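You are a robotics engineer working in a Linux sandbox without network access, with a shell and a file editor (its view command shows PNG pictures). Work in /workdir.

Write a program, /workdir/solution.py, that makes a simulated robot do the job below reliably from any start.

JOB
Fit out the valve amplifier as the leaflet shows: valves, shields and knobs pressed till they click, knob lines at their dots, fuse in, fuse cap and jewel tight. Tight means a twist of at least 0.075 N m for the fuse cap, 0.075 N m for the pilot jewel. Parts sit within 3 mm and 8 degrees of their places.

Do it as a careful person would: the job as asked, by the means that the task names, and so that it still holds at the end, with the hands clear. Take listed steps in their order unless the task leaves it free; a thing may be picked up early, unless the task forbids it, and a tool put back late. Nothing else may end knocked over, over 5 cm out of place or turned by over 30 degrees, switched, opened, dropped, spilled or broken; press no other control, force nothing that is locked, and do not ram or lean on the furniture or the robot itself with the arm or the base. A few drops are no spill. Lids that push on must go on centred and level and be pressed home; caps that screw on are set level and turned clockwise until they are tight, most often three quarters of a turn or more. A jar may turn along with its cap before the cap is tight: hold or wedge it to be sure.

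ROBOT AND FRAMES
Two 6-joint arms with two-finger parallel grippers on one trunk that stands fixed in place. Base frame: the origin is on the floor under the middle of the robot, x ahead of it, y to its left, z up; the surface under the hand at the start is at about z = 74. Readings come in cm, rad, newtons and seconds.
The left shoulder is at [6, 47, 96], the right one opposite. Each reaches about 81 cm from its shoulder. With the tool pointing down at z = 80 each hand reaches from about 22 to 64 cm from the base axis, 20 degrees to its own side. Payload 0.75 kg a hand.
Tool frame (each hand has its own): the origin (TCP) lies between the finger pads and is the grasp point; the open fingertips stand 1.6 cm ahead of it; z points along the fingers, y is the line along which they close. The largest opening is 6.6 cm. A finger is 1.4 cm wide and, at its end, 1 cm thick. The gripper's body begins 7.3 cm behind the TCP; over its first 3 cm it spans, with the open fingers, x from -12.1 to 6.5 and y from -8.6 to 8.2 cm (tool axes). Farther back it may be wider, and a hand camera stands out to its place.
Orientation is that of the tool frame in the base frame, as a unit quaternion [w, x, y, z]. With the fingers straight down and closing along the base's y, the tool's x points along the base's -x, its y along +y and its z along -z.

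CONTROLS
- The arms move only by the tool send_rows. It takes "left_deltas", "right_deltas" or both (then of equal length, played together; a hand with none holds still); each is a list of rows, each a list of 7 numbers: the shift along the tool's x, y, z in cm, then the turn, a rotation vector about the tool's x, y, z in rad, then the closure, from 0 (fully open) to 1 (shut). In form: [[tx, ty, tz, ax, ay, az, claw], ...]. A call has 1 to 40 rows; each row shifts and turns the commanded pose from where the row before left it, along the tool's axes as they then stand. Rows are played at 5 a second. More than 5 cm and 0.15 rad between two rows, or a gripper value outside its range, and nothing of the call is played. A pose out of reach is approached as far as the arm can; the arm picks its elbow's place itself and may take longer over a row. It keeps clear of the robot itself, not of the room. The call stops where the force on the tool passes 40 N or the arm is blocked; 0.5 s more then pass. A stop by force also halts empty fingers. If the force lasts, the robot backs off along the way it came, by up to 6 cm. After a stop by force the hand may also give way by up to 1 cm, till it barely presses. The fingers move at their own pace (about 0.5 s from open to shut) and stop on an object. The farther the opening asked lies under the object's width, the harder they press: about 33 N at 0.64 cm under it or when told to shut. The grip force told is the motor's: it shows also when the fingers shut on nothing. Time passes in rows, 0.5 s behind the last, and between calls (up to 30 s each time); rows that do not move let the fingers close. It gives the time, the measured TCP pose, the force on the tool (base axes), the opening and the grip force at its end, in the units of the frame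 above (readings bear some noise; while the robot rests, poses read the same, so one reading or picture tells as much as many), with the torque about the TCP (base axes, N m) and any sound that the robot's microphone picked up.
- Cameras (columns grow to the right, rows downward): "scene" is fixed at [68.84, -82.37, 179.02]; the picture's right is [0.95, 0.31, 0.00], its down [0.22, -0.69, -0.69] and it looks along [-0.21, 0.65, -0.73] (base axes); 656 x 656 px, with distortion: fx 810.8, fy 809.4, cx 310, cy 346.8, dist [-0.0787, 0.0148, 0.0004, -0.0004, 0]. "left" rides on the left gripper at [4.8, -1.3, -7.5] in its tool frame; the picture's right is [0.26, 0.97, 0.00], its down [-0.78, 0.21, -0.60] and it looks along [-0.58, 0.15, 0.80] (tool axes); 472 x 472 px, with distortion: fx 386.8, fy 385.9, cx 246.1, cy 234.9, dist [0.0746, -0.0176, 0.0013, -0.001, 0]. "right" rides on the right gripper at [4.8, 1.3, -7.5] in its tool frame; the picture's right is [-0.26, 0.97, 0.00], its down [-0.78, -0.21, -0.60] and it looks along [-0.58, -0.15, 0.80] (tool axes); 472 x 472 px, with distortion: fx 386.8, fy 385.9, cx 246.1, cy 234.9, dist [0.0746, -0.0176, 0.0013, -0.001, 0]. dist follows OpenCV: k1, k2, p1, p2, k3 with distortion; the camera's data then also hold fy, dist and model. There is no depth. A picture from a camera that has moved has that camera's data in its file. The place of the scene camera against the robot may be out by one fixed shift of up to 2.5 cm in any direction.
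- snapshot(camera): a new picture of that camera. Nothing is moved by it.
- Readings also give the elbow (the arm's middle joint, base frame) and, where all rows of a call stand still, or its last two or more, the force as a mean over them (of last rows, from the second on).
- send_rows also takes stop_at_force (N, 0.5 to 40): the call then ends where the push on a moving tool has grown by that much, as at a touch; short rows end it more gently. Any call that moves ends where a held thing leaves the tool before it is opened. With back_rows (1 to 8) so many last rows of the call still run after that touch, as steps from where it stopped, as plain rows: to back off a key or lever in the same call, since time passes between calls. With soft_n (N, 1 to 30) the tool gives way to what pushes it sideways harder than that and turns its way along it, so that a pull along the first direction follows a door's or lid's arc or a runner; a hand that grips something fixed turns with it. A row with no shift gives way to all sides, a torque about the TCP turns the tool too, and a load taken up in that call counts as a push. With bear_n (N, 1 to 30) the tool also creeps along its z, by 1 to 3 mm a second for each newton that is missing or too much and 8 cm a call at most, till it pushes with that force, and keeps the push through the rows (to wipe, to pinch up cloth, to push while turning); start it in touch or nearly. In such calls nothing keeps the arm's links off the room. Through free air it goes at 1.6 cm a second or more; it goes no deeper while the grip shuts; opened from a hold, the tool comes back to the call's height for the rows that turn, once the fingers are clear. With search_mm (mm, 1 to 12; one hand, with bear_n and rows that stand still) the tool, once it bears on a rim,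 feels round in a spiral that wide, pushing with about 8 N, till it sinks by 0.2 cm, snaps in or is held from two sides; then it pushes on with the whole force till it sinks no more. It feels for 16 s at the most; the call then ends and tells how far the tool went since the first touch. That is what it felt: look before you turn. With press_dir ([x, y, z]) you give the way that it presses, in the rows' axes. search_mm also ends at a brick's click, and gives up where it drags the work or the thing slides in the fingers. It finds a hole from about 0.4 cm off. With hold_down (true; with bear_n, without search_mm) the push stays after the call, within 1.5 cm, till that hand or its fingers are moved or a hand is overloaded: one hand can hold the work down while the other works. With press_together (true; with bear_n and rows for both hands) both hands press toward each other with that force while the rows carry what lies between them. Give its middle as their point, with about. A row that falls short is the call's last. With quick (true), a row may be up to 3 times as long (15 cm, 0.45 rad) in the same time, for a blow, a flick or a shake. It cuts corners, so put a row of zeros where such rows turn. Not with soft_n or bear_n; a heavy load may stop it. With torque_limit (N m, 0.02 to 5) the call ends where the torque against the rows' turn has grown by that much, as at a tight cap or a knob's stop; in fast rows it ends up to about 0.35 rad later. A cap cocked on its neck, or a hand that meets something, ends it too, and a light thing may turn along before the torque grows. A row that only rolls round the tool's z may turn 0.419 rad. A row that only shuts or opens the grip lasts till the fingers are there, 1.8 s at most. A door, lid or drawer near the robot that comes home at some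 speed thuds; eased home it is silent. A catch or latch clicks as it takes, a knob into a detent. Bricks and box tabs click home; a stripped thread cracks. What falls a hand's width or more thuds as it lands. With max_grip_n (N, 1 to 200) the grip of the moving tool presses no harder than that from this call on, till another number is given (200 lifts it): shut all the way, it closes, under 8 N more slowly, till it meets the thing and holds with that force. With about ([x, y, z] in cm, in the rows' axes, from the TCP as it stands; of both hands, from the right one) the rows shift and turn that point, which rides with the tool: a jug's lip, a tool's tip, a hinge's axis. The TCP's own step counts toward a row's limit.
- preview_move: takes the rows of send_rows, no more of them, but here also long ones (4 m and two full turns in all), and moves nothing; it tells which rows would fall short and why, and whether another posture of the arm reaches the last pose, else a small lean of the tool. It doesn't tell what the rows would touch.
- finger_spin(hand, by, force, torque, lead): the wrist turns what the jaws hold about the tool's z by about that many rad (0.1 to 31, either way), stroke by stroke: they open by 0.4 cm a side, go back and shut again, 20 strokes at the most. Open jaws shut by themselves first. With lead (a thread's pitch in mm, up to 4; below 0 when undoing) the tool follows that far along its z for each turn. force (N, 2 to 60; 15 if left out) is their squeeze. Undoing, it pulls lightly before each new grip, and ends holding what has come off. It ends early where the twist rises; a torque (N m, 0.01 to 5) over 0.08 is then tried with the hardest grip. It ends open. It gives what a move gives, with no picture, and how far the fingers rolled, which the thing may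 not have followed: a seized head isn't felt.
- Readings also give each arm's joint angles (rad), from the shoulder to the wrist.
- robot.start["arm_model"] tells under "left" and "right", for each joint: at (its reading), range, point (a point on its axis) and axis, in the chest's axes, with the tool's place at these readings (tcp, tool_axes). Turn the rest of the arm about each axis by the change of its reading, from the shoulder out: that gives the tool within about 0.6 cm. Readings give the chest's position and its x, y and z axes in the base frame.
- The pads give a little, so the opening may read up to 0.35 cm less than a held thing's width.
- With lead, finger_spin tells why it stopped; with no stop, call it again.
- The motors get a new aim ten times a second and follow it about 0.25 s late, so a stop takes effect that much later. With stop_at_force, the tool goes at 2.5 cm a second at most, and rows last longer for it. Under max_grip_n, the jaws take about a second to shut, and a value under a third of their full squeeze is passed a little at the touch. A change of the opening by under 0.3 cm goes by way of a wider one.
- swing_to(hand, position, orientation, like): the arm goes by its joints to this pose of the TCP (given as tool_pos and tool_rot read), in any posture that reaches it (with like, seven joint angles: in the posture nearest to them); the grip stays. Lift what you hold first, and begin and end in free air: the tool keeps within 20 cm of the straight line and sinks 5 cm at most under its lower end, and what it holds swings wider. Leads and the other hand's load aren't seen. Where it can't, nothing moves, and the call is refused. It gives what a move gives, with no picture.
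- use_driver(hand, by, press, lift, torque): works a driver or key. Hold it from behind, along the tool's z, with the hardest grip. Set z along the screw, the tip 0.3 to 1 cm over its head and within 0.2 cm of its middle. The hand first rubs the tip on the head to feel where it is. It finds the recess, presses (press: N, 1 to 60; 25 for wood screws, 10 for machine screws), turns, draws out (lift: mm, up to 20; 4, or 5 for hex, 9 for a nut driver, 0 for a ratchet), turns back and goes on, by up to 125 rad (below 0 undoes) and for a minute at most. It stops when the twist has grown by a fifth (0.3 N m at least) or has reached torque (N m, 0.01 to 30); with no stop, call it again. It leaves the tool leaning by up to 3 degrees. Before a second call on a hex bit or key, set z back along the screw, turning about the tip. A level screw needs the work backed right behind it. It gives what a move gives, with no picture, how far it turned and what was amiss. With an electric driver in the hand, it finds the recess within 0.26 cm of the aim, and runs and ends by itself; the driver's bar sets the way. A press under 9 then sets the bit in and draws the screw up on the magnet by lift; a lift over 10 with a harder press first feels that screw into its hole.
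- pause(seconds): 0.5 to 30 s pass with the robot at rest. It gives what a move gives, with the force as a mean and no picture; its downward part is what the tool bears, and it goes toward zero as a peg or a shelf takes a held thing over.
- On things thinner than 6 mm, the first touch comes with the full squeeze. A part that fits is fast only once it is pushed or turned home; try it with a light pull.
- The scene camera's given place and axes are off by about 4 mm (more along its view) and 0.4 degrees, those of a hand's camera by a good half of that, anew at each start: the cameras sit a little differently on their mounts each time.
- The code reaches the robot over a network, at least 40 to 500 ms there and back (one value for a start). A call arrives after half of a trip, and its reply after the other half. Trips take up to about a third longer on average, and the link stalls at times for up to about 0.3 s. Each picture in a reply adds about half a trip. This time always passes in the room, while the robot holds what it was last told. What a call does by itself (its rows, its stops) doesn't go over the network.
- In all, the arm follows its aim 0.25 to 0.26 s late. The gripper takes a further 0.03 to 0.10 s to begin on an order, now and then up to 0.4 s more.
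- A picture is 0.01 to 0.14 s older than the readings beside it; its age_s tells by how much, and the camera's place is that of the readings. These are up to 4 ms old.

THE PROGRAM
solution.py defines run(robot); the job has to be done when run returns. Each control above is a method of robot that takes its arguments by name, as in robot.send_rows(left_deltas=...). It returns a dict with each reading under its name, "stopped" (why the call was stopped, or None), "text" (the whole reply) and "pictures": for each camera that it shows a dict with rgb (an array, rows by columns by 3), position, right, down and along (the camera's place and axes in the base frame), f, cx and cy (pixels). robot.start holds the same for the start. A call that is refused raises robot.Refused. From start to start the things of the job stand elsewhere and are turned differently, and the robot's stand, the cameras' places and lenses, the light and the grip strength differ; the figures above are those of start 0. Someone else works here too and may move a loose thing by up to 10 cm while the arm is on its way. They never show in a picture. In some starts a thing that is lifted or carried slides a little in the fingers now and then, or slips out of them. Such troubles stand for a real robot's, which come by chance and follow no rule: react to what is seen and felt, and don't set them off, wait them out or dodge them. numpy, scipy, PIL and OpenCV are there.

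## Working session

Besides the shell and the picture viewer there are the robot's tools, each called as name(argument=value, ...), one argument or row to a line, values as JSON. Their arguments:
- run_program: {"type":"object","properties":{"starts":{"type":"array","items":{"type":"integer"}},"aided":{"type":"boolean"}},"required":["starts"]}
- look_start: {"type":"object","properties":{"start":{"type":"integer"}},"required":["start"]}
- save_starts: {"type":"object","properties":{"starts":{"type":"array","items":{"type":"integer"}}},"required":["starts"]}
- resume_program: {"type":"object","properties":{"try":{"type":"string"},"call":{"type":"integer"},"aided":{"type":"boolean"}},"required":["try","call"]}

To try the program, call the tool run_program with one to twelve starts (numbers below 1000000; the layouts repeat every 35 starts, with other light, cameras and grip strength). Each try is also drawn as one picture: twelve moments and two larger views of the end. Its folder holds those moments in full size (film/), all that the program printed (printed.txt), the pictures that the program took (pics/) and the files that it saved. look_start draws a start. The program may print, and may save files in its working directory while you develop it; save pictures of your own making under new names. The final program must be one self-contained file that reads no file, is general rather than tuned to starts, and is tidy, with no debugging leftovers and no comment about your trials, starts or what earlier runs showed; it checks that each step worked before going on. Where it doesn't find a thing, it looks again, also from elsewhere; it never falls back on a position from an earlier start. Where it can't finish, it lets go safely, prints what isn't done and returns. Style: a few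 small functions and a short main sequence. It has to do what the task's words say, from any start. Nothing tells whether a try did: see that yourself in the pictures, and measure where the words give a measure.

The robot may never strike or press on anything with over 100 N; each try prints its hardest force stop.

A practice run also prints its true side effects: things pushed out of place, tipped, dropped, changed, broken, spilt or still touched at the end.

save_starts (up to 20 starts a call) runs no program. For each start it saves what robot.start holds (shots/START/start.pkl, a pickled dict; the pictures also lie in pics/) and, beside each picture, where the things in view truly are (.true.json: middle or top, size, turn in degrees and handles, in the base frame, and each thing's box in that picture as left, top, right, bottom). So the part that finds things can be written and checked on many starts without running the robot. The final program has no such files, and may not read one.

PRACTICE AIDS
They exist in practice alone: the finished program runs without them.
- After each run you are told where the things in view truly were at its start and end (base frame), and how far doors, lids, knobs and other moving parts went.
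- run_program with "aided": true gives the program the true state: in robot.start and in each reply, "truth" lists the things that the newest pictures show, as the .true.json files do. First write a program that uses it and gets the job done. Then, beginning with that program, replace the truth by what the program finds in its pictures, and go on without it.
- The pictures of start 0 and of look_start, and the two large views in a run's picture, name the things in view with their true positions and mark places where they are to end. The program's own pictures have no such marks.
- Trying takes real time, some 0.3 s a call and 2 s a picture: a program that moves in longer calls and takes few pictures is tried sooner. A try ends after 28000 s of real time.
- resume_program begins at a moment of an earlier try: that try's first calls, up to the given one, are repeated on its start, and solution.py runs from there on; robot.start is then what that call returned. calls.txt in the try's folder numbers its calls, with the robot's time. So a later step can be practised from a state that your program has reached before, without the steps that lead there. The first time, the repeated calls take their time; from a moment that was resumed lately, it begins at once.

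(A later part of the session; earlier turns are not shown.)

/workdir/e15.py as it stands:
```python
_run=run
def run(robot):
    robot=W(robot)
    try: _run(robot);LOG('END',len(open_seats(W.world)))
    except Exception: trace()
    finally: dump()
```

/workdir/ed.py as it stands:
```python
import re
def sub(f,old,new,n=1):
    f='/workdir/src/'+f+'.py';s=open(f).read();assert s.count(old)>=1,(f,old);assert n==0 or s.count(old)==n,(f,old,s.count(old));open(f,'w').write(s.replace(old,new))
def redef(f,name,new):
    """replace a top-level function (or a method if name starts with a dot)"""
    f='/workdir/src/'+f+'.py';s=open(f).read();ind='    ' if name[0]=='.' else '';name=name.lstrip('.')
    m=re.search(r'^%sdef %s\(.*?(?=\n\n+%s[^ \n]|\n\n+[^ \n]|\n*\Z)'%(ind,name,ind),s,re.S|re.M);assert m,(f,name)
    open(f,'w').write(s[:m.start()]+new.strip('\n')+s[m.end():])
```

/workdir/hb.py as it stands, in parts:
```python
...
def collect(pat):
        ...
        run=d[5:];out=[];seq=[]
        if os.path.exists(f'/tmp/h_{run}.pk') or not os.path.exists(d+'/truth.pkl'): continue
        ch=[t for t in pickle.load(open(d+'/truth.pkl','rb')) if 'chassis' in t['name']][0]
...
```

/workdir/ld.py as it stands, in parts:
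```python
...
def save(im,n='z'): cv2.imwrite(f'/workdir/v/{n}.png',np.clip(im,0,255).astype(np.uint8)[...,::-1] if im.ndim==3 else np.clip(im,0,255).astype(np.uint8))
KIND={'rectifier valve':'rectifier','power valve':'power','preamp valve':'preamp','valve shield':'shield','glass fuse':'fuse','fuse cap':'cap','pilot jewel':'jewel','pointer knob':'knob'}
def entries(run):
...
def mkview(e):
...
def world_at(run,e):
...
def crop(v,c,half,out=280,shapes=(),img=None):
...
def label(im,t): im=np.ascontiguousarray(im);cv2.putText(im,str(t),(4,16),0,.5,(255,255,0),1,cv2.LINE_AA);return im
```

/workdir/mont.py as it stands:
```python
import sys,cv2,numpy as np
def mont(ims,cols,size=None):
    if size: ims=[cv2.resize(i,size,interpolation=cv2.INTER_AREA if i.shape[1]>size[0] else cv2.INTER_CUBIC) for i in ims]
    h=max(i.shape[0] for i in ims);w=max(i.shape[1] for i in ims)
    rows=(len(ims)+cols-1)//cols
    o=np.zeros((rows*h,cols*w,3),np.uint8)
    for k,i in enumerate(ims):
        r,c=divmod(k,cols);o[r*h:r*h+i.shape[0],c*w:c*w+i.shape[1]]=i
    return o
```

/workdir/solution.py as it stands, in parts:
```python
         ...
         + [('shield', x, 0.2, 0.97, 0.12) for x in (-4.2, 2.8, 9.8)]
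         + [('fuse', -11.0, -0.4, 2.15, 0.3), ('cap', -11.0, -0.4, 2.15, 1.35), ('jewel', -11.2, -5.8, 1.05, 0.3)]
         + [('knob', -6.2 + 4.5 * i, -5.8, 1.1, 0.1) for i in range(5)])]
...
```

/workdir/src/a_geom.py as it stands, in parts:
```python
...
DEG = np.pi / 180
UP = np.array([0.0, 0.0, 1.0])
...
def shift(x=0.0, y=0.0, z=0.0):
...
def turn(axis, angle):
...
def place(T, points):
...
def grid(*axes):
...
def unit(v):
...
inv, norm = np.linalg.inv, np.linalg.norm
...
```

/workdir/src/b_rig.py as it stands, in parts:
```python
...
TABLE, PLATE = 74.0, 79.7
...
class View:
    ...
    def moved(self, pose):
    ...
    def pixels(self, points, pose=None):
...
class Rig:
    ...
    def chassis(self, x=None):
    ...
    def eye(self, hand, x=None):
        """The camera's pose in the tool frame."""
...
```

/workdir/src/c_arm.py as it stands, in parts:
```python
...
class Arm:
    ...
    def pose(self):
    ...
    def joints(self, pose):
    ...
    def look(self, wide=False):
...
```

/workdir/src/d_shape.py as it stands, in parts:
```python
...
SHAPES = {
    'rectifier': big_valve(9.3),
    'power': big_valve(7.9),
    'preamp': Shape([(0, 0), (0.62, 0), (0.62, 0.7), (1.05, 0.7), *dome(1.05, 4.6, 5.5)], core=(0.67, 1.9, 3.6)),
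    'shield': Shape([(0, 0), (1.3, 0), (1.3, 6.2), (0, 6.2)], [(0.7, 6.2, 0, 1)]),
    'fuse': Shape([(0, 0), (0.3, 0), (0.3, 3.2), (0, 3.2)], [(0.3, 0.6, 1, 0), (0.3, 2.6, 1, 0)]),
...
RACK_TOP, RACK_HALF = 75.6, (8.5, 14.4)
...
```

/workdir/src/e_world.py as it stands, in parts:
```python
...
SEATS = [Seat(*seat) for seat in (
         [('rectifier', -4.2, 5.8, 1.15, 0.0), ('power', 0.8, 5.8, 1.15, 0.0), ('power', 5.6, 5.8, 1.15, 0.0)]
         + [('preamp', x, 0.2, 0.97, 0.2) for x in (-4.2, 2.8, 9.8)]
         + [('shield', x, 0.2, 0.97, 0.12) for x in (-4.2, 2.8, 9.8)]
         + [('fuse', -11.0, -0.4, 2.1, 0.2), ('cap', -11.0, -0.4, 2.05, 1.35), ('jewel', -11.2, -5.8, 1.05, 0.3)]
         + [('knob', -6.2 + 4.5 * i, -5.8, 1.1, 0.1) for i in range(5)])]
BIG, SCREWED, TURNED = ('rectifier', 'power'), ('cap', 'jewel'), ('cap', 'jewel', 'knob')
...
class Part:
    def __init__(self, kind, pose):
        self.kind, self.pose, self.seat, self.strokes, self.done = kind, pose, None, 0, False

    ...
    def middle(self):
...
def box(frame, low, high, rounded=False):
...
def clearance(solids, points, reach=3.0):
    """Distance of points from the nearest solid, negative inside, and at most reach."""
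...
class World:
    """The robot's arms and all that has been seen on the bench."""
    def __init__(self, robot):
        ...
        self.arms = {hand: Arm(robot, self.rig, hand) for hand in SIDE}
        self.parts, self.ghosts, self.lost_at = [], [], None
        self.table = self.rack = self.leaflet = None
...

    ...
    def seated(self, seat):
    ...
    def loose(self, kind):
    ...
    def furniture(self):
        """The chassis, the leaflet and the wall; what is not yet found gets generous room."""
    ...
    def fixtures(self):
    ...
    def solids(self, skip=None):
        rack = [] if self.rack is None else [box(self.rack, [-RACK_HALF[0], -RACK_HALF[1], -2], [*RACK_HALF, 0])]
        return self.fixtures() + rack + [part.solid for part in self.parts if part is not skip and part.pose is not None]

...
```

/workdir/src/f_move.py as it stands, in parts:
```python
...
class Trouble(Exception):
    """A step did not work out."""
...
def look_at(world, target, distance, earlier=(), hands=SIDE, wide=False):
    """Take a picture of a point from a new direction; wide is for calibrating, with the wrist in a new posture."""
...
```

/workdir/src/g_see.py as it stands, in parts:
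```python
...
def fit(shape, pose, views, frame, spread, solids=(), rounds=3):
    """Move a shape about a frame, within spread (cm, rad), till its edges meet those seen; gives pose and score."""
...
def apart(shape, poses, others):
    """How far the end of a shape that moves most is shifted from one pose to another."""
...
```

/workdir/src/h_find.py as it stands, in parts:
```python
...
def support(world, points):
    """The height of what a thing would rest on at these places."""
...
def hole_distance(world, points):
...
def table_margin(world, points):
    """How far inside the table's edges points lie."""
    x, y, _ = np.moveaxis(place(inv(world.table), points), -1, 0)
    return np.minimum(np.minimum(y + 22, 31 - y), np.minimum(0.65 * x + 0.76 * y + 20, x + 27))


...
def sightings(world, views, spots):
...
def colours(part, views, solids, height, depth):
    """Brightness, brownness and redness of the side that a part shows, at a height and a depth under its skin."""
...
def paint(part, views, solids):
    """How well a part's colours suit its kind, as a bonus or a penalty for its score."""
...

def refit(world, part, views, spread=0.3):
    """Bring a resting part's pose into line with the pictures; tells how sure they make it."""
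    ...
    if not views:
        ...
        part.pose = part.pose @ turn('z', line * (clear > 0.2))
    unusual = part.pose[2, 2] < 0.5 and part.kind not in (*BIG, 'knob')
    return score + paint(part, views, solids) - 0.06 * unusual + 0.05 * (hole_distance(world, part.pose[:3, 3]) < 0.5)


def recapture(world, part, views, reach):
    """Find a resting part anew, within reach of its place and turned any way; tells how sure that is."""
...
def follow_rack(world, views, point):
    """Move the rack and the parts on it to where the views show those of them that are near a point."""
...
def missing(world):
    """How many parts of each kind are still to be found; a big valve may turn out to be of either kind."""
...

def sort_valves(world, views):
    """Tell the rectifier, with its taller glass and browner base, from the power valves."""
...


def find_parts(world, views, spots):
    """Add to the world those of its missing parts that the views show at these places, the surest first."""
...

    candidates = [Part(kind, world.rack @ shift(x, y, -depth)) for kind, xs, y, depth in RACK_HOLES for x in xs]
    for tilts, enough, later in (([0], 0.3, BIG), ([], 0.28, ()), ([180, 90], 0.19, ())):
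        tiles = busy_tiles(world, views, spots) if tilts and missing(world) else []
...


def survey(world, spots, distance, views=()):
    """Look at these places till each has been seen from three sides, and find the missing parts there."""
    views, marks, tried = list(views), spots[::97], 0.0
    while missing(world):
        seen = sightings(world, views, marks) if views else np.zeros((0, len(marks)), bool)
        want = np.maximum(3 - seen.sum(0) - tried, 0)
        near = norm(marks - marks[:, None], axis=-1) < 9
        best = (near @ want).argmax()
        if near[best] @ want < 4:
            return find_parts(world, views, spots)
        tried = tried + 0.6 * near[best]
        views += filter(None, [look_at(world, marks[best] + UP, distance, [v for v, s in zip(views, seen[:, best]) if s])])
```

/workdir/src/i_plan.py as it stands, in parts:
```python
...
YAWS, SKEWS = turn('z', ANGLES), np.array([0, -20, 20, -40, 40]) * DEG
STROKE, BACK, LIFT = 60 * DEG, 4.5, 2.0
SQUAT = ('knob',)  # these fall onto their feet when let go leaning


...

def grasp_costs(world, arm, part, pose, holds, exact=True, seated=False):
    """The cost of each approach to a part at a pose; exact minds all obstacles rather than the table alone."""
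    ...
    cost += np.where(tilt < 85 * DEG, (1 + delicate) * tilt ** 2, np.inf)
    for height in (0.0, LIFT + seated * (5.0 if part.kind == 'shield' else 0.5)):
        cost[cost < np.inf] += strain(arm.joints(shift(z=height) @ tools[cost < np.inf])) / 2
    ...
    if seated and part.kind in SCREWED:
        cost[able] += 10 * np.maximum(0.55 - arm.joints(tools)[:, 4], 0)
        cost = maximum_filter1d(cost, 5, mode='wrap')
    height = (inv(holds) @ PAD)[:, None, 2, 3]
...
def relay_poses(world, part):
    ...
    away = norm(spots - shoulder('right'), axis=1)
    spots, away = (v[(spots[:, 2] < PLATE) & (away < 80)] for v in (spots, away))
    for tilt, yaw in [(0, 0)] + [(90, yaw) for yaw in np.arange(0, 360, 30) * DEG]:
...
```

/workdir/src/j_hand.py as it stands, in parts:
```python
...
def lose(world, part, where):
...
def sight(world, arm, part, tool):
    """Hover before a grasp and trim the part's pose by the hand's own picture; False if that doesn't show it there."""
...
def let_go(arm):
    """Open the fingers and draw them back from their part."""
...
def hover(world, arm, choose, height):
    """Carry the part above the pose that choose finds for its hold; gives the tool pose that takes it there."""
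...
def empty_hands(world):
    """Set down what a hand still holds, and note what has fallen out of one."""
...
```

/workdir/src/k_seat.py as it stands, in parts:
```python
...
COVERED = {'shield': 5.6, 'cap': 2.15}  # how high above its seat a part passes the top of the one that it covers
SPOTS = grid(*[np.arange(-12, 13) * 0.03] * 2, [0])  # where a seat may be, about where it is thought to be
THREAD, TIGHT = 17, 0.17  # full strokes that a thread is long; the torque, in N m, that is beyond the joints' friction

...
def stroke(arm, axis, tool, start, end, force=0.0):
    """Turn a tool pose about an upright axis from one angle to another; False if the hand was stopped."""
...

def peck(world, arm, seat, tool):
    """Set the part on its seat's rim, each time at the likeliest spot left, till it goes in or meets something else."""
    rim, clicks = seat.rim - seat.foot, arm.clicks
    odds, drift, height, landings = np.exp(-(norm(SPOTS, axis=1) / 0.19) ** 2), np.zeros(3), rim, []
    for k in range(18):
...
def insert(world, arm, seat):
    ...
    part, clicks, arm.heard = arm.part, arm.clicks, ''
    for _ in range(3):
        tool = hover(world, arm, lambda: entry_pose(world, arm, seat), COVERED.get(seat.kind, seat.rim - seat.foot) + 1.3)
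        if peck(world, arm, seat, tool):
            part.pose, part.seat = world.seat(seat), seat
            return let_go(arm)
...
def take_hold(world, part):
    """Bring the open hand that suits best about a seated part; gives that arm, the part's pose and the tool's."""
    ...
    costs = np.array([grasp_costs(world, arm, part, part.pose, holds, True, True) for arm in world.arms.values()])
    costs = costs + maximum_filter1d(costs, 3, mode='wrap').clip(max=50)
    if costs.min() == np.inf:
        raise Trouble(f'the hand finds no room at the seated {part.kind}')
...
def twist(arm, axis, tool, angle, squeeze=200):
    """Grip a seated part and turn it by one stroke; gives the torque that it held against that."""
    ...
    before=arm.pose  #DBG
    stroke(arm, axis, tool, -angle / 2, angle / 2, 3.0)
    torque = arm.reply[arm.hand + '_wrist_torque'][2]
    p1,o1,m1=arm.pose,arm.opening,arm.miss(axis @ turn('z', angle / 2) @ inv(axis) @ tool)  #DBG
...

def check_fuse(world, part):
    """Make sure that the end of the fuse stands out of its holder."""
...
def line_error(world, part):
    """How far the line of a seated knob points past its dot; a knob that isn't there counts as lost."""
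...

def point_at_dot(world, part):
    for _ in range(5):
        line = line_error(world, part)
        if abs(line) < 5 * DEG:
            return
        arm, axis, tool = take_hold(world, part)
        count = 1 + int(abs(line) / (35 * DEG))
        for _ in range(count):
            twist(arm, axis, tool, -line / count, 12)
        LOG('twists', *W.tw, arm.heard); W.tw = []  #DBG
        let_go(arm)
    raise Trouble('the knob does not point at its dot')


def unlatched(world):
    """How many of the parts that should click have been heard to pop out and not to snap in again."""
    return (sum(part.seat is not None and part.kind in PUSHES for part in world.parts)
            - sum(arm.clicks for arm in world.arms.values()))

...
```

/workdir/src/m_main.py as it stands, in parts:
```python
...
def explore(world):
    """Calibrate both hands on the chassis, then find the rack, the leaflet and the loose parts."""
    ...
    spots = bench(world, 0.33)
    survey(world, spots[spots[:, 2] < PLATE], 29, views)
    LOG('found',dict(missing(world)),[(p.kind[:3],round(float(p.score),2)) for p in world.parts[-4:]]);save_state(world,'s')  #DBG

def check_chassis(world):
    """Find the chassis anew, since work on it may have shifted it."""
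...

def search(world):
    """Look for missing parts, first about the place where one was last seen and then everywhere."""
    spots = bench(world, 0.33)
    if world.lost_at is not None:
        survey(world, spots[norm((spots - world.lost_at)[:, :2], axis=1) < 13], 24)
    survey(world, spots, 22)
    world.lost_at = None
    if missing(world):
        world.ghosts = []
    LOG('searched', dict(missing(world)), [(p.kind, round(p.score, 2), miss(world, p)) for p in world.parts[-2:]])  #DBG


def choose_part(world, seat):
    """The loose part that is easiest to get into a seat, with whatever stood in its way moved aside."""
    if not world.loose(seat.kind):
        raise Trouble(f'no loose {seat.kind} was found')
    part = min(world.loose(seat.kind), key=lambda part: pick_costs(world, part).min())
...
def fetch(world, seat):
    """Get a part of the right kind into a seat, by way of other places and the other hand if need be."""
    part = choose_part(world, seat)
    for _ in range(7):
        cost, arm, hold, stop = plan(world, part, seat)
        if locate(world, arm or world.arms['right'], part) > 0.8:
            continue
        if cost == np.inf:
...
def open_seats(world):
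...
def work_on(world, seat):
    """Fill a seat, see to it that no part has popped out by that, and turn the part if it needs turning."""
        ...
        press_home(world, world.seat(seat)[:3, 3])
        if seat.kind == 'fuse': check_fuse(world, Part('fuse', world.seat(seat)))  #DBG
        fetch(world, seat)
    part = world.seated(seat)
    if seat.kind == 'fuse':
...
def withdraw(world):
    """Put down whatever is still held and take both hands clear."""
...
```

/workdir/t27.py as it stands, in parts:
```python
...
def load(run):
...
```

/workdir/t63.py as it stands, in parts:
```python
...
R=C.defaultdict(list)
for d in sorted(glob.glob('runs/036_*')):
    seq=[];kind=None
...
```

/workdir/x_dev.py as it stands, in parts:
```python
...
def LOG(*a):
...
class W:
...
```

```bash
cd /workdir && export OMP_NUM_THREADS=1 && python - <<'E'
from ed import *
sub('e_world',"('fuse', -11.0, -0.4, 2.1, 0.2)","('fuse', -11.0, -0.4, 2.15, 0.3)")
sub('e_world',"self.kind, self.pose, self.seat, self.strokes, self.done = kind, pose, None, 0, False",
 "self.kind, self.pose, self.seat, self.done = kind, pose, None, False\n        self.tries, self.torques = 0, []")
sub('e_world',"self.parts, self.ghosts, self.lost_at = [], [], None","self.parts, self.ghosts, self.failures, self.lost_at = [], [], [], None")
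sub('e_world',"rack = [] if self.rack is None else [box(self.rack, [-RACK_HALF[0], -RACK_HALF[1], -2], [*RACK_HALF, 0])]",
 "half = np.add(RACK_HALF, 0.15)\n        rack = [] if self.rack is None else [box(self.rack, [*-half, -2], [*half, 0])]")
# bench
sub('h_find',"return np.minimum(np.minimum(y + 22, 31 - y), np.minimum(0.65 * x + 0.76 * y + 20, x + 27))","return np.minimum(np.minimum(y + 22, 31 - y), 0.65 * x + 0.76 * y + 20)")
redef('h_find','bench','''
def bench(world, spacing, wide=False):
    """Places where a loose part may be: on and about the rack, or with wide also far off and on the chassis."""
    spots = place(world.table, grid(np.arange(-32 if wide else -26, 44, spacing), np.arange(-22, 30, spacing), [0]))
    spots = spots[table_margin(world, spots) > 0]
    spots[:, 2] = support(world, spots)
    (x, y, _), leaflet_x = place(inv(world.rig.chassis()), spots).T, place(inv(world.leaflet), spots)[:, 0]
    beside, before = (leaflet_x < -0.5) & (spots[:, 2] < PLATE), (x < 14) & (y < 9)
    return spots[(clearance(world.furniture(), spots + UP) > 0.5) & (beside | (before & wide))]
''')
sub('i_plan',"spots, away = (v[(spots[:, 2] < PLATE) & (away < 80)] for v in (spots, away))","spots, away = spots[away < 80], away[away < 80]")
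sub('h_find',"""    unusual = part.pose[2, 2] < 0.5 and part.kind not in (*BIG, 'knob')
    return score + paint(part, views, solids) - 0.06 * unusual + 0.05 * (hole_distance(world, part.pose[:3, 3]) < 0.5)
""","""    return score + paint(part, views, solids) + likelihood(world, part)
""")
sub('h_find',"def refit(world",'''def likelihood(world, part):
    """How likely a part is to rest as it does, as a bonus or a penalty for its score."""
    upright, hole = part.pose[2, 2] > 0.5, hole_distance(world, part.pose[:3, 3])
    afloat = upright and part.kind in (*BIG, 'preamp') and hole < 1.2 and part.pose[2, 3] > RACK_TOP - 0.35
    buried = clearance(world.furniture(), part.middle) < 0.1
    return 0.05 * (hole < 0.5) - 0.06 * (not upright and part.kind not in (*BIG, 'knob')) - 0.3 * (afloat or buried)


def refit(world''')
redef('h_find','sort_valves','''
def as_either_valve(world, part, views):
    """A big valve's score and pose if it is taken for each of the two kinds."""
    before, found = (part.kind, part.pose), {}
    for part.kind in BIG:
        found[part.kind] = refit(world, part, views), part.pose
        part.pose = before[1]
    part.kind = before[0]
    return found


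def sort_valves(world, views):
    """Tell the rectifier, with its taller glass and browner base, from the power valves."""
    valves = [part for part in world.parts if part.kind in BIG and not part.seat]
    fits = [as_either_valve(world, part, views) for part in valves]
    leads = [found['rectifier'][0] - found['power'][0] for found in fits]
    LOG('leads', np.round(leads, 2))  #DBG
    for i, part in enumerate(valves):
        part.kind = 'rectifier' if len(valves) == 3 and i == np.argmax(leads) else 'power'
        part.pose = fits[i][part.kind][1]
''')
sub('h_find',"def find_parts(world, views, spots):","def find_parts(world, views, spots, least=0.19):")
sub('h_find',"([180, 90], 0.19, ())","([180, 90], least, ())")
redef('h_find','survey','''
def survey(world, spots, distance, views=()):
    """Add to the views till each of these places has been seen from three sides."""
    views, marks, tried = list(views), spots[::97], 0.0
    while len(marks):
        seen = sightings(world, views, marks) if views else np.zeros((0, len(marks)), bool)
        want = np.maximum(3 - seen.sum(0) - tried, 0)
        near = norm(marks - marks[:, None], axis=-1) < 9
        best = (near @ want).argmax()
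        if near[best] @ want < 4:
            break
        tried = tried + 0.6 * near[best]
        views += filter(None, [look_at(world, marks[best] + UP, distance, [v for v, s in zip(views, seen[:, best]) if s])])
    return views
''')
sub('m_main',"    survey(world, spots[spots[:, 2] < PLATE], 29, views)\n","    find_parts(world, survey(world, spots, 29, views), spots)\n")
redef('m_main','search','''
def search(world):
    """Look for missing parts, first about the place where one was last seen and then everywhere."""
    spots, views = bench(world, 0.33, True), []
    if world.lost_at is not None:
        near = spots[norm((spots - world.lost_at)[:, :2], axis=1) < 13]
        views = survey(world, near, 24)
        if views:
            find_parts(world, views, near, 0.28)
    if missing(world):
        find_parts(world, survey(world, spots, 22, views), spots)
    world.lost_at = None
    if missing(world):
        world.ghosts = []
    LOG('searched', dict(missing(world)), [(p.kind, round(p.score, 2), miss(world, p)) for p in world.parts[-2:]])  #DBG
''')
# failure memory
sub('i_plan',"    for height in (0.0, LIFT + seated *","    cost += sum(2.5 * likeness(tools, failure) for failure in world.failures)\n    for height in (0.0, LIFT + seated *")
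sub('i_plan',"def grasp_costs(",'''def likeness(tools, other):
    """How nearly tool poses put the fingers as another does, from 0 to 1."""
    turned = 2 - abs(tools[..., :3, 1] @ other[:3, 1]) - tools[..., :3, 2] @ other[:3, 2]
    return np.exp(-8 * turned - (norm((tools - other)[..., :3, 3], axis=-1) / 8) ** 2)


def grasp_costs(''')
sub('i_plan',"        cost[able] += 10 * np.maximum(0.55 - arm.joints(tools)[:, 4], 0)\n","        q = arm.joints(tools)\n        cost[able] += np.where(abs(q[:, 5]) < ROLL, 10 * np.maximum(0.55 - q[:, 4], 0), np.inf)\n")
sub('i_plan',"STROKE, BACK, LIFT = 60 * DEG, 4.5, 2.0\n","STROKE, BACK, LIFT = 60 * DEG, 4.5, 2.0\nROLL = 2.5  # a hand that turns a part keeps its last joint within this, well short of its stop\n")
redef('j_hand','locate','''
def doubt(world, part):
    """Drop a loose part that isn't as it was thought to be; the big valves are then all told apart anew."""
    world.ghosts.append(part)
    for other in world.loose('power') * (part.kind == 'rectifier'):
        world.parts.remove(other)
    lose(world, part, part.middle)
    raise Trouble(f'the {part.kind} is not where it was thought to be')


def right_kind(world, part, views):
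    if part.kind not in BIG:
        return True
    fits = as_either_valve(world, part, views)
    LOG('kind %.2f' % (fits['rectifier'][0] - fits['power'][0]))  #DBG
    return fits[part.kind][0] > max(score for score, _ in fits.values()) - (0.05 if part.kind == 'rectifier' else 0.15)


def locate(world, arm, part):
    """Look closely at a loose part from several sides and bring its pose up to date; tells how far it was off."""
    before, views = part.pose, []
    for enough in (0.27, 0.2):
        for _ in range(2):
            view = look_at(world, part.middle, 19, views, [arm.hand]) or look_at(world, part.middle, 19, views)
            views += filter(None, [view])
        part.pose = before if len(views) > 2 else part.pose
        if views:
            follow_rack(world, views, part.middle)
            score, off = recapture(world, part, views, 2.0), apart(part.shape, part.pose, before)
            LOG('locate %.2f %.1f' % (score, off), miss(world, part))  #DBG
            if score > enough - 0.04 * (off < 0.4 and not world.failures) and right_kind(world, part, views):
                return off
    part.pose = before
    doubt(world, part)
''')
sub('m_main',"""    part = choose_part(world, seat)
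    for _ in range(7):""","""    part = choose_part(world, seat)
    part.tries += 1
    if part.tries > 3:
        doubt(world, part)
    for _ in range(7):""")
# pecks
sub('k_seat',"SPOTS = grid(*[np.arange(-12, 13) * 0.03] * 2, [0])","SPOTS = grid(*[np.arange(-14, 15) * 0.035] * 2, [0])")
sub('k_seat','''def peck(world, arm, seat, tool):''','''def first_odds(arm, spread):
    """How likely the seat is at each spot; a hold is least sure along the camera's line of sight."""
    ray = unit((arm.pose @ (arm.hold - arm.rig.eye(arm.hand)))[:3, 3])
    return np.exp(-((SPOTS ** 2).sum(1) - 0.6 * (SPOTS @ ray) ** 2) / spread ** 2)


def peck(world, arm, seat, tool, odds):''')
sub('k_seat',"    odds, drift, height, landings = np.exp(-(norm(SPOTS, axis=1) / 0.19) ** 2), np.zeros(3), rim, []","    drift, height, landings = np.zeros(3), rim, []")
sub('k_seat',"    for _ in range(3):\n        tool = hover(","    for spread in (0.18, 0.26, 0.34):\n        tool = hover(")
sub('k_seat',"if peck(world, arm, seat, tool):\n            part.pose, part.seat = world.seat(seat), seat","if peck(world, arm, seat, tool, first_odds(arm, spread)):\n            part.pose, part.seat, world.failures = world.seat(seat), seat, []")
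sub('k_seat',"    costs = costs + maximum_filter1d(costs, 3, mode='wrap').clip(max=50)\n","""    rolls = np.array([arm.joints(part.pose @ YAWS @ inv(holds)[:, None])[..., 5] for arm in world.arms.values()])
    costs = costs + maximum_filter1d(costs + 50 * (abs(rolls) > ROLL), 3, mode='wrap').clip(max=50)
""")
sub('k_seat',"    stroke(arm, axis, tool, -angle / 2, angle / 2, 3.0)\n","    if not (stroke(arm, axis, tool, -angle / 2, angle / 2, 3.0) and arm.holding):\n        raise Trouble(f'the fingers came off the {arm.part.kind}')\n")
sub('k_seat',"THREAD, TIGHT = 17, 0.17  # full strokes that a thread is long; the torque, in N m, that is beyond the joints' friction",
 "THREAD, TIGHT = 17, 0.17  # full strokes that a thread is long; a torque, in N m, that is beyond the joints' friction")
redef('k_seat','tighten','''
def is_tight(torques):
    """Whether a cap has had the strokes that its thread takes and more, and now holds against the fingers."""
    return len(torques) >= THREAD + 5 and np.mean(torques[-5:]) > min(np.median(torques[:THREAD - 2]) + 0.06, TIGHT)


def tighten(world, part):
    """Screw a cap down in long strokes, then in short ones till it is tight."""
    arm, axis, tool = take_hold(world, part)
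    for _ in range(max(THREAD - len(part.torques), 0) + 16):
        part.torques.append(twist(arm, axis, tool, -STROKE if len(part.torques) < THREAD else -STROKE / 2))
        if is_tight(part.torques):
            LOG('twists', *W.tw); W.tw = []  #DBG
            return let_go(arm)
    raise Trouble(f'the {part.kind} does not come tight')
''')
redef('k_seat','check_fuse','''
def check_seated(world, part):
    """Make sure that a part which gives no click is in its seat; else it counts as lost."""
    views = []
    for count in range(4):
        views += filter(None, [look_at(world, part.middle + UP, 17, views)])
        if count % 2 and views:
            score = max(fit(part.shape, shift(z=z) @ part.pose, views[-2:], part.pose, [0.06, 0.06, 0.08, 0, 0, 0],
                            world.solids(part))[1] for z in (0.0, -0.25 if part.kind == 'fuse' else 0.25))
            LOG('seen %.2f' % score, [v.labels for v in views])  #DBG
            if score > (0.27 if part.kind == 'fuse' else 0.2):
                return
    lose(world, part, part.middle)
    raise Trouble(f'the {part.kind} is not in its seat')
''')
redef('k_seat','point_at_dot','''
def point_at_dot(world, part):
    """Turn a knob till its line is at its dot, making up for what the light grip slips."""
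    line, gain = line_error(world, part), 1.0
    for _ in range(6):
        if abs(line) < 5 * DEG:
            return
        arm, axis, tool = take_hold(world, part)
        count = 1 + int(abs(line * gain) / (35 * DEG))
        for _ in range(count):
            twist(arm, axis, tool, -line * gain / count, 12)
        LOG('twists', *W.tw, arm.heard); W.tw = []  #DBG
        let_go(arm)
        before, line = line, line_error(world, part)
        gain = np.clip(gain / max(1 - line / before, 0.5), 0.8, 2.2)
    if abs(line) > 6.5 * DEG:
        raise Trouble('the knob does not point at its dot')
''')
sub('m_main',"        if seat.kind == 'fuse': check_fuse(world, Part('fuse', world.seat(seat)))  #DBG\n","")
sub('m_main',"    if seat.kind == 'fuse':\n        check_fuse(world, part)\n","    if seat.kind == 'fuse' or (seat.kind in SCREWED and world.failures):\n        check_seated(world, part)\n")
redef('m_main','fit_out','''
def fit_out(world, mishaps):
    """Fill the open seats in the leaflet's order, starting afresh on one after a mishap."""
    for seat in SEATS:
        while seat in open_seats(world) and mishaps[seat] < (8 if world.seated(seat) else 14):
            try:
                if world.leaflet is None:
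                    explore(world)
                elif world.failures:
                    empty_hands(world)
                    check_chassis(world)
                LOG('=====', SEATS.index(seat), seat.kind) if not world.failures else 0  #DBG
                work_on(world, seat)
                world.failures = []
                save_state(world, 's%d' % SEATS.index(seat))  #DBG
            except Trouble as trouble:
                LOG('twists', *W.tw) if W.tw else 0; W.tw = []; LOG('TROUBLE', trouble)  #DBG
                if W.n > 2300: raise  #DBG
                mishaps[seat] += 1
                world.failures += [arm.pose for arm in world.arms.values()]
                print(f'{trouble}; trying again')
        if not world.seated(seat):
            raise Trouble(f'the {seat.kind} could not be fitted')
''')
redef('m_main','run','''
def run(robot):
    world, mishaps = World(robot), Counter()
    W.world = world  #DBG
    try:
        fit_out(world, mishaps)
        for part in world.parts:  # work on one knob may have turned its neighbour
            part.done &= part.kind != 'knob'
        fit_out(world, mishaps)
    except (Trouble, robot.Refused) as trouble:
        print(f'giving up: {trouble}')
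    with suppress(robot.Refused):
        withdraw(world)
    for seat in open_seats(world):
        print(f'not done: the {seat.kind} at x {seat.x:.1f}, y {seat.y:.1f} on the chassis')
''')
E
cat mo.sh; sh mo.sh e15.py 1 | tail -8 | cut -c1-300
```

```text
export OMP_NUM_THREADS=1; sh mk.sh $1; python mock.py $2 > /dev/null; mkdir -p runs/mock_1; cp /tmp/mock/log.txt runs/mock_1/; python lg.py mock_1 ${3:-odd} | cut -c1-${4:-400}
## mock_1 1054 calls 90 s
```

```bash
cd /workdir && export OMP_NUM_THREADS=1 && tail -2 runs/mock_1/log.txt && cat > t93.py <<'E'
from ld import *
import re
for d in sorted(glob.glob('runs/050_*')):
    run=d[5:];ids=[];pairs=[]
    for l in open(d+'/log.txt'):
        m=re.search(r'\] pic (\d+)',l)
        if m: ids.append(int(m.group(1)))
        if 'fuse seen' in l: pairs.append(ids[-2:])
    E={i:e for i,e in enumerate(entries(run)) if i in sum(pairs,[])};out=[]
    for p in pairs:
        V=[mkview(E[i]) for i in p];w=world_at(run,E[p[1]]);P=w.seat(SEATS[9]);so=w.fixtures()+[q.solid for q in w.parts if q.seat and q.kind!='fuse']
        out.append(' '.join('%.2f'%fit(SHAPES['fuse'],shift(z=z)@P,V,P,[.06,.06,.08,0,0,0],so)[1] for z in (0,-.25)))
    print(run,out)
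for run,n in (('050_start53',23),('050_start35',21),('050_start43',23)):
    E=[e for i,e in zip(range(40),entries(run))];n=[i for i,e in enumerate(E) if e['parts']][0];w=world_at(run,E[n]);old=w.parts;w.parts=[];V=[mkview(e) for e in E[1:n]]
    t=time.time();find_parts(w,V,bench(w,.33));print(run,time.time()-t,dict(missing(w)),[(p.kind[:3],place(inv(w.rack),p.pose[None,:3,3])[0].round(1),round(p.score,2)) for p in w.parts if p.kind in BIG],[(p.kind,round(p.score,2)) for p in w.parts if min(norm(p.middle-o.middle) for o in old)>.5])
run='050_start35';E={i:e for i,e in enumerate(entries(run)) if 183<=i<=187};w=world_at(run,E[183]);V=[mkview(E[i]) for i in range(183,187)]
s=bench(w,.33,True);find_parts(w,V,s[norm((s-[40,-4,0])[:,:2],axis=1)<13],.28);print(w.parts[-1].kind,w.parts[-1].middle,dict(missing(w)))
E
python t93.py
```

```text
[1050 90s] CHECKPOINT s16
[1054 90s] END 0
050_start35 ['0.13 0.17', '0.45 0.49']
050_start37 ['0.13 0.15', '0.50 0.51']
050_start38 ['0.12 0.13', '0.32 0.40']
050_start41 ['0.15 0.19', '0.35 0.47']
050_start43 ['0.13 0.14', '0.43 0.45']
050_start44 ['0.15 0.19', '0.39 0.43']
050_start45 ['0.15 0.17', '0.34 0.48']
050_start47 ['0.14 0.17', '0.33 0.44']
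050_start48 ['0.15 0.16', '0.51 0.53']
050_start50 ['0.14 0.17', '0.45 0.46']
050_start52 ['0.15 0.16', '0.46 0.47']
050_start53 []
leads [-0.22 -0.17  0.15] 050_start53 27.340161085128784 {} [('pow', array([-6. , 12.1, -1.1]), np.float64(0.41)), ('pow', array([-0.4, 12.1, -1. ]), np.float64(0.31)), ('rec', array([ 5.7, 12.3, -1. ]), np.float64(0.28))] [('power', np.float64(0.31))]
leads [-0.2  -0.06 -0.2 ] 050_start35 32.26239800453186 {} [('pow', array([ 2. , 21.2, -1.4]), np.float64(0.29)), ('rec', array([ 5.8, 11.8, -1. ]), np.float64(0.29)), ('pow', array([-16.8,   6.4,  -1.8]), np.float64(0.27))] [('power', np.float64(0.27))]
leads [-0.19  0.17 -0.21] 050_start43 8.803264617919922 {} [('pow', array([-4.3, 12.3, -1. ]), np.float64(0.36)), ('rec', array([11.5, 18.4, -1.5]), np.float64(0.36)), ('pow', array([ 9.7, 25. , -1.5]), np.float64(0.32))] []
leads [] knob [ 37.99 -10.21  74.71] {}
```

```bash
cd /workdir && export OMP_NUM_THREADS=1 && cat > t94.py <<'E'
from ld import *
import re
for d in sorted(glob.glob('runs/050_*')):
    run=d[5:];ids=[];pairs=[];seat=0
    for l in open(d+'/log.txt'):
        m=re.search(r'\] pic (\d+)',l)
        if m: ids.append(int(m.group(1)))
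        if '===== 3' in l: break
        if 'locate' in l: pairs.append(ids[-2:]+[ids[-1]+1])
    E={i:e for i,e in enumerate(entries(run)) if i in sum(pairs,[])};out=[]
    for p in pairs[:7]:
        V=[mkview(E[i]) for i in p[:2]];w=world_at(run,E.get(p[2],E[p[1]]))
        c=[q for q in w.parts if q.pose is not None and not q.seat]
        if not c: continue
        q=min(c,key=lambda q:sum(norm(v.pixels(q.middle[None])[0]-[246,165]) for v in V))
        if q.kind not in BIG: continue
        f=as_either_valve(w,q,V);out.append('%s%s %.2f/%.2f'%(q.kind[:3],'L'*int(q.lying),f['rectifier'][0],f['power'][0]))
    print(run[9:],*out,sep=' | ')
E
python t94.py
```

```text
35 | rec 0.11/0.31 | rec -0.10/-0.04 | rec 0.32/0.28 | pow 0.13/0.34 | pow 0.18/0.41
37 | rec 0.31/0.39 | pow 0.12/0.34 | pow 0.14/0.46 | pow 0.20/0.46 | pow 0.12/0.43
38 | rec 0.14/0.28 | rec 0.32/0.28 | pow 0.12/0.35 | pow 0.17/0.39 | pow 0.15/0.39
41 | rec 0.28/0.36 | rec 0.37/0.19 | rec 0.42/0.25 | pow 0.15/0.36 | pow 0.12/0.35 | pow 0.15/0.39 | pow 0.12/0.36
43 | rec 0.21/0.26 | pow 0.17/0.39 | rec 0.23/0.24 | rec 0.29/0.24 | rec 0.45/0.27 | pow 0.18/0.40 | pow 0.16/0.39
44 | rec 0.46/0.27 | pow 0.18/0.43 | pow 0.16/0.36 | pow 0.40/0.39 | pow 0.19/0.42
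45 | recL 0.44/0.27 | recL 0.42/0.24 | pow 0.24/0.49 | pow 0.17/0.40 | pow 0.19/0.45 | pow 0.16/0.41
47 | recL 0.46/0.29 | recL 0.37/0.18 | recL 0.36/0.19 | pow 0.15/0.41 | pow 0.07/0.26 | pow 0.10/0.31 | pow 0.21/0.40
48 | rec 0.22/0.34 | rec 0.17/0.32 | rec 0.35/0.27 | pow 0.21/0.42 | pow 0.14/0.46 | pow 0.13/0.34 | pow 0.14/0.45
50 | recL 0.46/0.31 | recL 0.44/0.27 | pow 0.21/0.45 | pow 0.18/0.41 | pow 0.18/0.44 | pow 0.17/0.40
52 | rec 0.33/0.34 | pow 0.15/0.39 | pow 0.14/0.38 | powL 0.22/0.46 | powL 0.20/0.45
53 | rec 0.19/0.38 | rec 0.17/0.39 | pow 0.19/0.41 | rec -0.13/0.12 | rec 0.13/0.35
```

```bash
cd /workdir && export OMP_NUM_THREADS=1 && cat > t95.py <<'E'
from ld import *
import re
D=[]
for d in sorted(glob.glob('runs/050_*'))+sorted(glob.glob('runs/036_*')):
    run=d[5:];ids=[];pairs=[];seat=0
    for l in open(d+'/log.txt'):
        m=re.search(r'\] pic (\d+)',l)
        if m: ids.append(int(m.group(1)))
        if '===== 3' in l: break
        if 'locate' in l: pairs.append(ids[-2:]+[ids[-1]+1])
    E={i:e for i,e in enumerate(entries(run)) if i in sum(pairs,[])};T=[t for t in pickle.load(open(d+'/truth.pkl','rb')) if t['name'] in('rectifier valve','power valve')] if os.path.exists(d+'/truth.pkl') else []
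    for p in pairs[:7]:
        V=[mkview(E[i]) for i in p[:2]];e=E.get(p[2],E[p[1]]);w=world_at(run,e)
        c=[q for q in w.parts if q.pose is not None and not q.seat]
        if not c or not T: continue
        q=min(c,key=lambda q:sum(norm(v.pixels(q.middle[None])[0]-[246,165]) for v in V))
        if q.kind not in BIG: continue
        ch=[t for t in pickle.load(open(d+'/truth.pkl','rb')) if 'chassis' in t['name']][0];m=place(shift(*ch['centre'])@turn('z',ch['yaw']*DEG)@inv(w.rig.chassis()),[q.middle])[0]
        now=[t for i in p[:2] for t in E[i]['truth'] or [] if t['name'] in('rectifier valve','power valve') and norm((t['centre']-m)[:2])<1.5] or [t for t in T if norm((t['centre']-m)[:2])<1.0]
        if len({t['name'] for t in now})==1: D.append((run,KIND[now[0]['name']],[E[i] for i in p[:2]],{k:v for k,v in e.items() if k!='pic'},w.parts.index(q)))
pickle.dump(D,open('bigd.pkl','wb'));print(len(D),Counter(d[1] for d in D))
ims=[]
for run,kind,E,e,i in D:
    if kind=='rectifier' and run[-2:] in('38','48','37','41') and len(ims)<12:
        w=world_at(run,e);q=w.parts[i];V=[mkview(x) for x in E];q.kind='rectifier';paint(q,V,w.solids(q))
        ims+=[label(crop(v,q.middle,5,330,[(q.shape,q.pose)]),run[4:]+' %.2f'%q.look[1]) for v in V]
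save(mont(ims,4))
E
python t95.py
```

```text
70 Counter({'power': 45, 'rectifier': 25})
```

View /workdir/v/z.png

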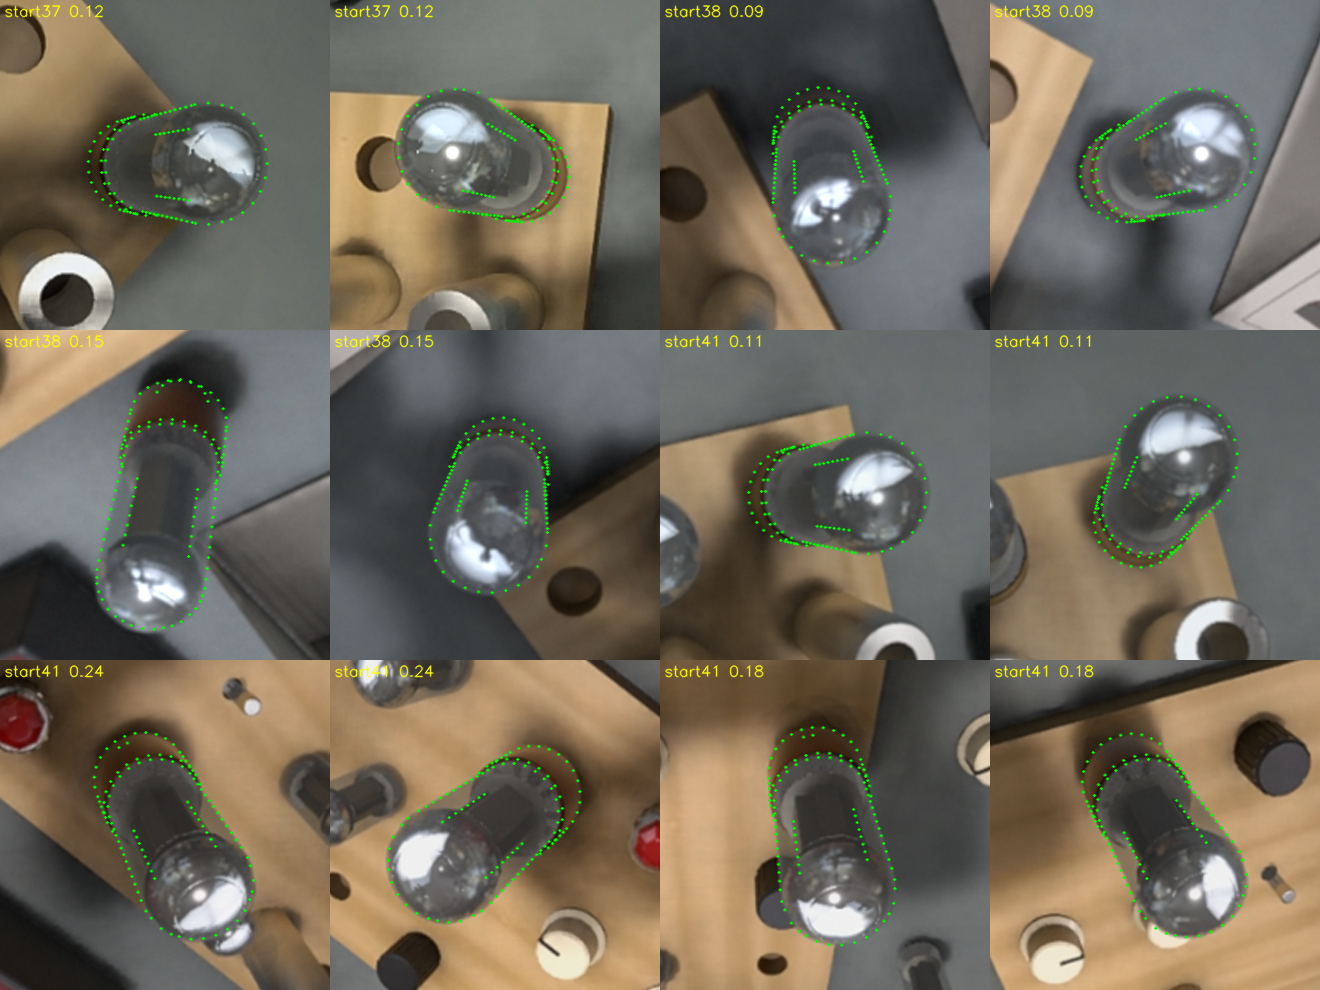

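```bash
cd /workdir && export OMP_NUM_THREADS=1 && cat > t96.py <<'E'
from ld import *
D=pickle.load(open('bigd.pkl','rb'));R={k:[] for k in BIG};Q={k:[] for k in BIG}
for run,kind,E,e,i in D:
    w=world_at(run,e);q=w.parts[i];V=[mkview(x) for x in E]
    if q.kind!=kind: continue
    f=as_either_valve(w,q,V);q.pose=f[kind][1];b=colours(q,V,w.solids(q),2.4,.03)[1];R[kind].append(b)
    Q[kind].append(f['rectifier'][0]-f['power'][0]-np.clip((b-.135)*2,-.12,.04)+np.clip(-(b-.135)*2,-.12,.04))
for k in BIG: print(k,np.sort(R[k]),'\n  edge lead',np.sort(Q[k]))
R={k:[] for k in BIG};ims=[]
for d in sorted(glob.glob('runs/050_*'))+sorted(glob.glob('runs/036_*')):
    L=[]
    for e in entries(d[5:]):
        if e['held'] and e['held'][0] in BIG: L.append(e)
        elif L:
            kind,h=L[-1]['held'];V=[mkview(x).moved(x['eye']) for x in L[-3:]];q=Part(kind,h);b=colours(q,V,[],2.4,.03)[1];R[kind].append(b);L=[]
            if (kind=='rectifier' and b<.16 or kind=='power' and b>.07) and len(ims)<12: ims.append(label(crop(V[-1],q.middle,5,330,[(q.shape,h)]),d[9:]+kind[:3]+' %.2f'%b))
        if e['held'] and e['held'][0]=='preamp': break
for k in BIG: print(k,np.sort(R[k]))
save(mont(ims,4))
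E
python t96.py
```

```text
rectifier [0.02 0.08 0.09 0.11 0.11 0.12 0.12 0.12 0.12 0.13 0.13 0.14 0.15 0.17 0.19 0.21 0.23 0.24 0.25 0.3  0.3  0.31 0.31 0.32 0.35] 
  edge lead [-0.09 -0.06 -0.04 -0.04 -0.02 -0.02 -0.01 -0.    0.    0.01  0.01  0.01  0.01  0.01  0.01  0.01  0.01  0.02  0.02  0.02  0.03  0.03  0.06  0.08  0.08]
power [-0.1  -0.09 -0.07 -0.07 -0.06 -0.06 -0.06 -0.05 -0.05 -0.05 -0.05 -0.04 -0.04 -0.04 -0.04 -0.04 -0.02 -0.02 -0.01 -0.01 -0.    0.01  0.02  0.02  0.03  0.03  0.03  0.03  0.04  0.04  0.05  0.05  0.05
  0.06  0.06  0.07  0.07  0.07  0.08  0.08  0.16] 
  edge lead [-0.16 -0.16 -0.15 -0.15 -0.11 -0.1  -0.1  -0.09 -0.09 -0.09 -0.09 -0.09 -0.08 -0.08 -0.08 -0.08 -0.08 -0.08 -0.07 -0.07 -0.07 -0.07 -0.07 -0.07 -0.07 -0.07 -0.07 -0.07 -0.07 -0.06 -0.06 -0.06 -0.06
 -0.05 -0.05 -0.05 -0.05 -0.04 -0.04 -0.03 -0.03]
rectifier [0.06 0.09 0.1  0.14 0.14 0.14 0.14 0.14 0.14 0.14 0.14 0.16 0.17 0.17 0.2  0.21 0.22 0.24 0.27 0.28 0.28 0.29 0.29 0.31 0.34 0.35 0.38 0.39 0.4  0.42 0.52]
power [-0.07 -0.05 -0.05 -0.05 -0.04 -0.04 -0.04 -0.04 -0.03 -0.03 -0.03 -0.03 -0.02 -0.02 -0.02 -0.02 -0.01 -0.01  0.    0.    0.    0.    0.    0.01  0.02  0.02  0.03  0.03  0.03  0.03  0.04  0.05  0.06
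  0.06  0.06  0.06  0.07  0.1   0.11  0.11  0.11  0.11  0.12  0.14  0.14  0.14  0.16  0.17  0.17  0.17  0.17  0.2   0.2   0.2   0.21  0.21  0.21  0.22  0.23  0.23  0.23  0.23  0.24  0.25  0.27  0.27
  0.28  0.3   0.31  0.4 ]
```

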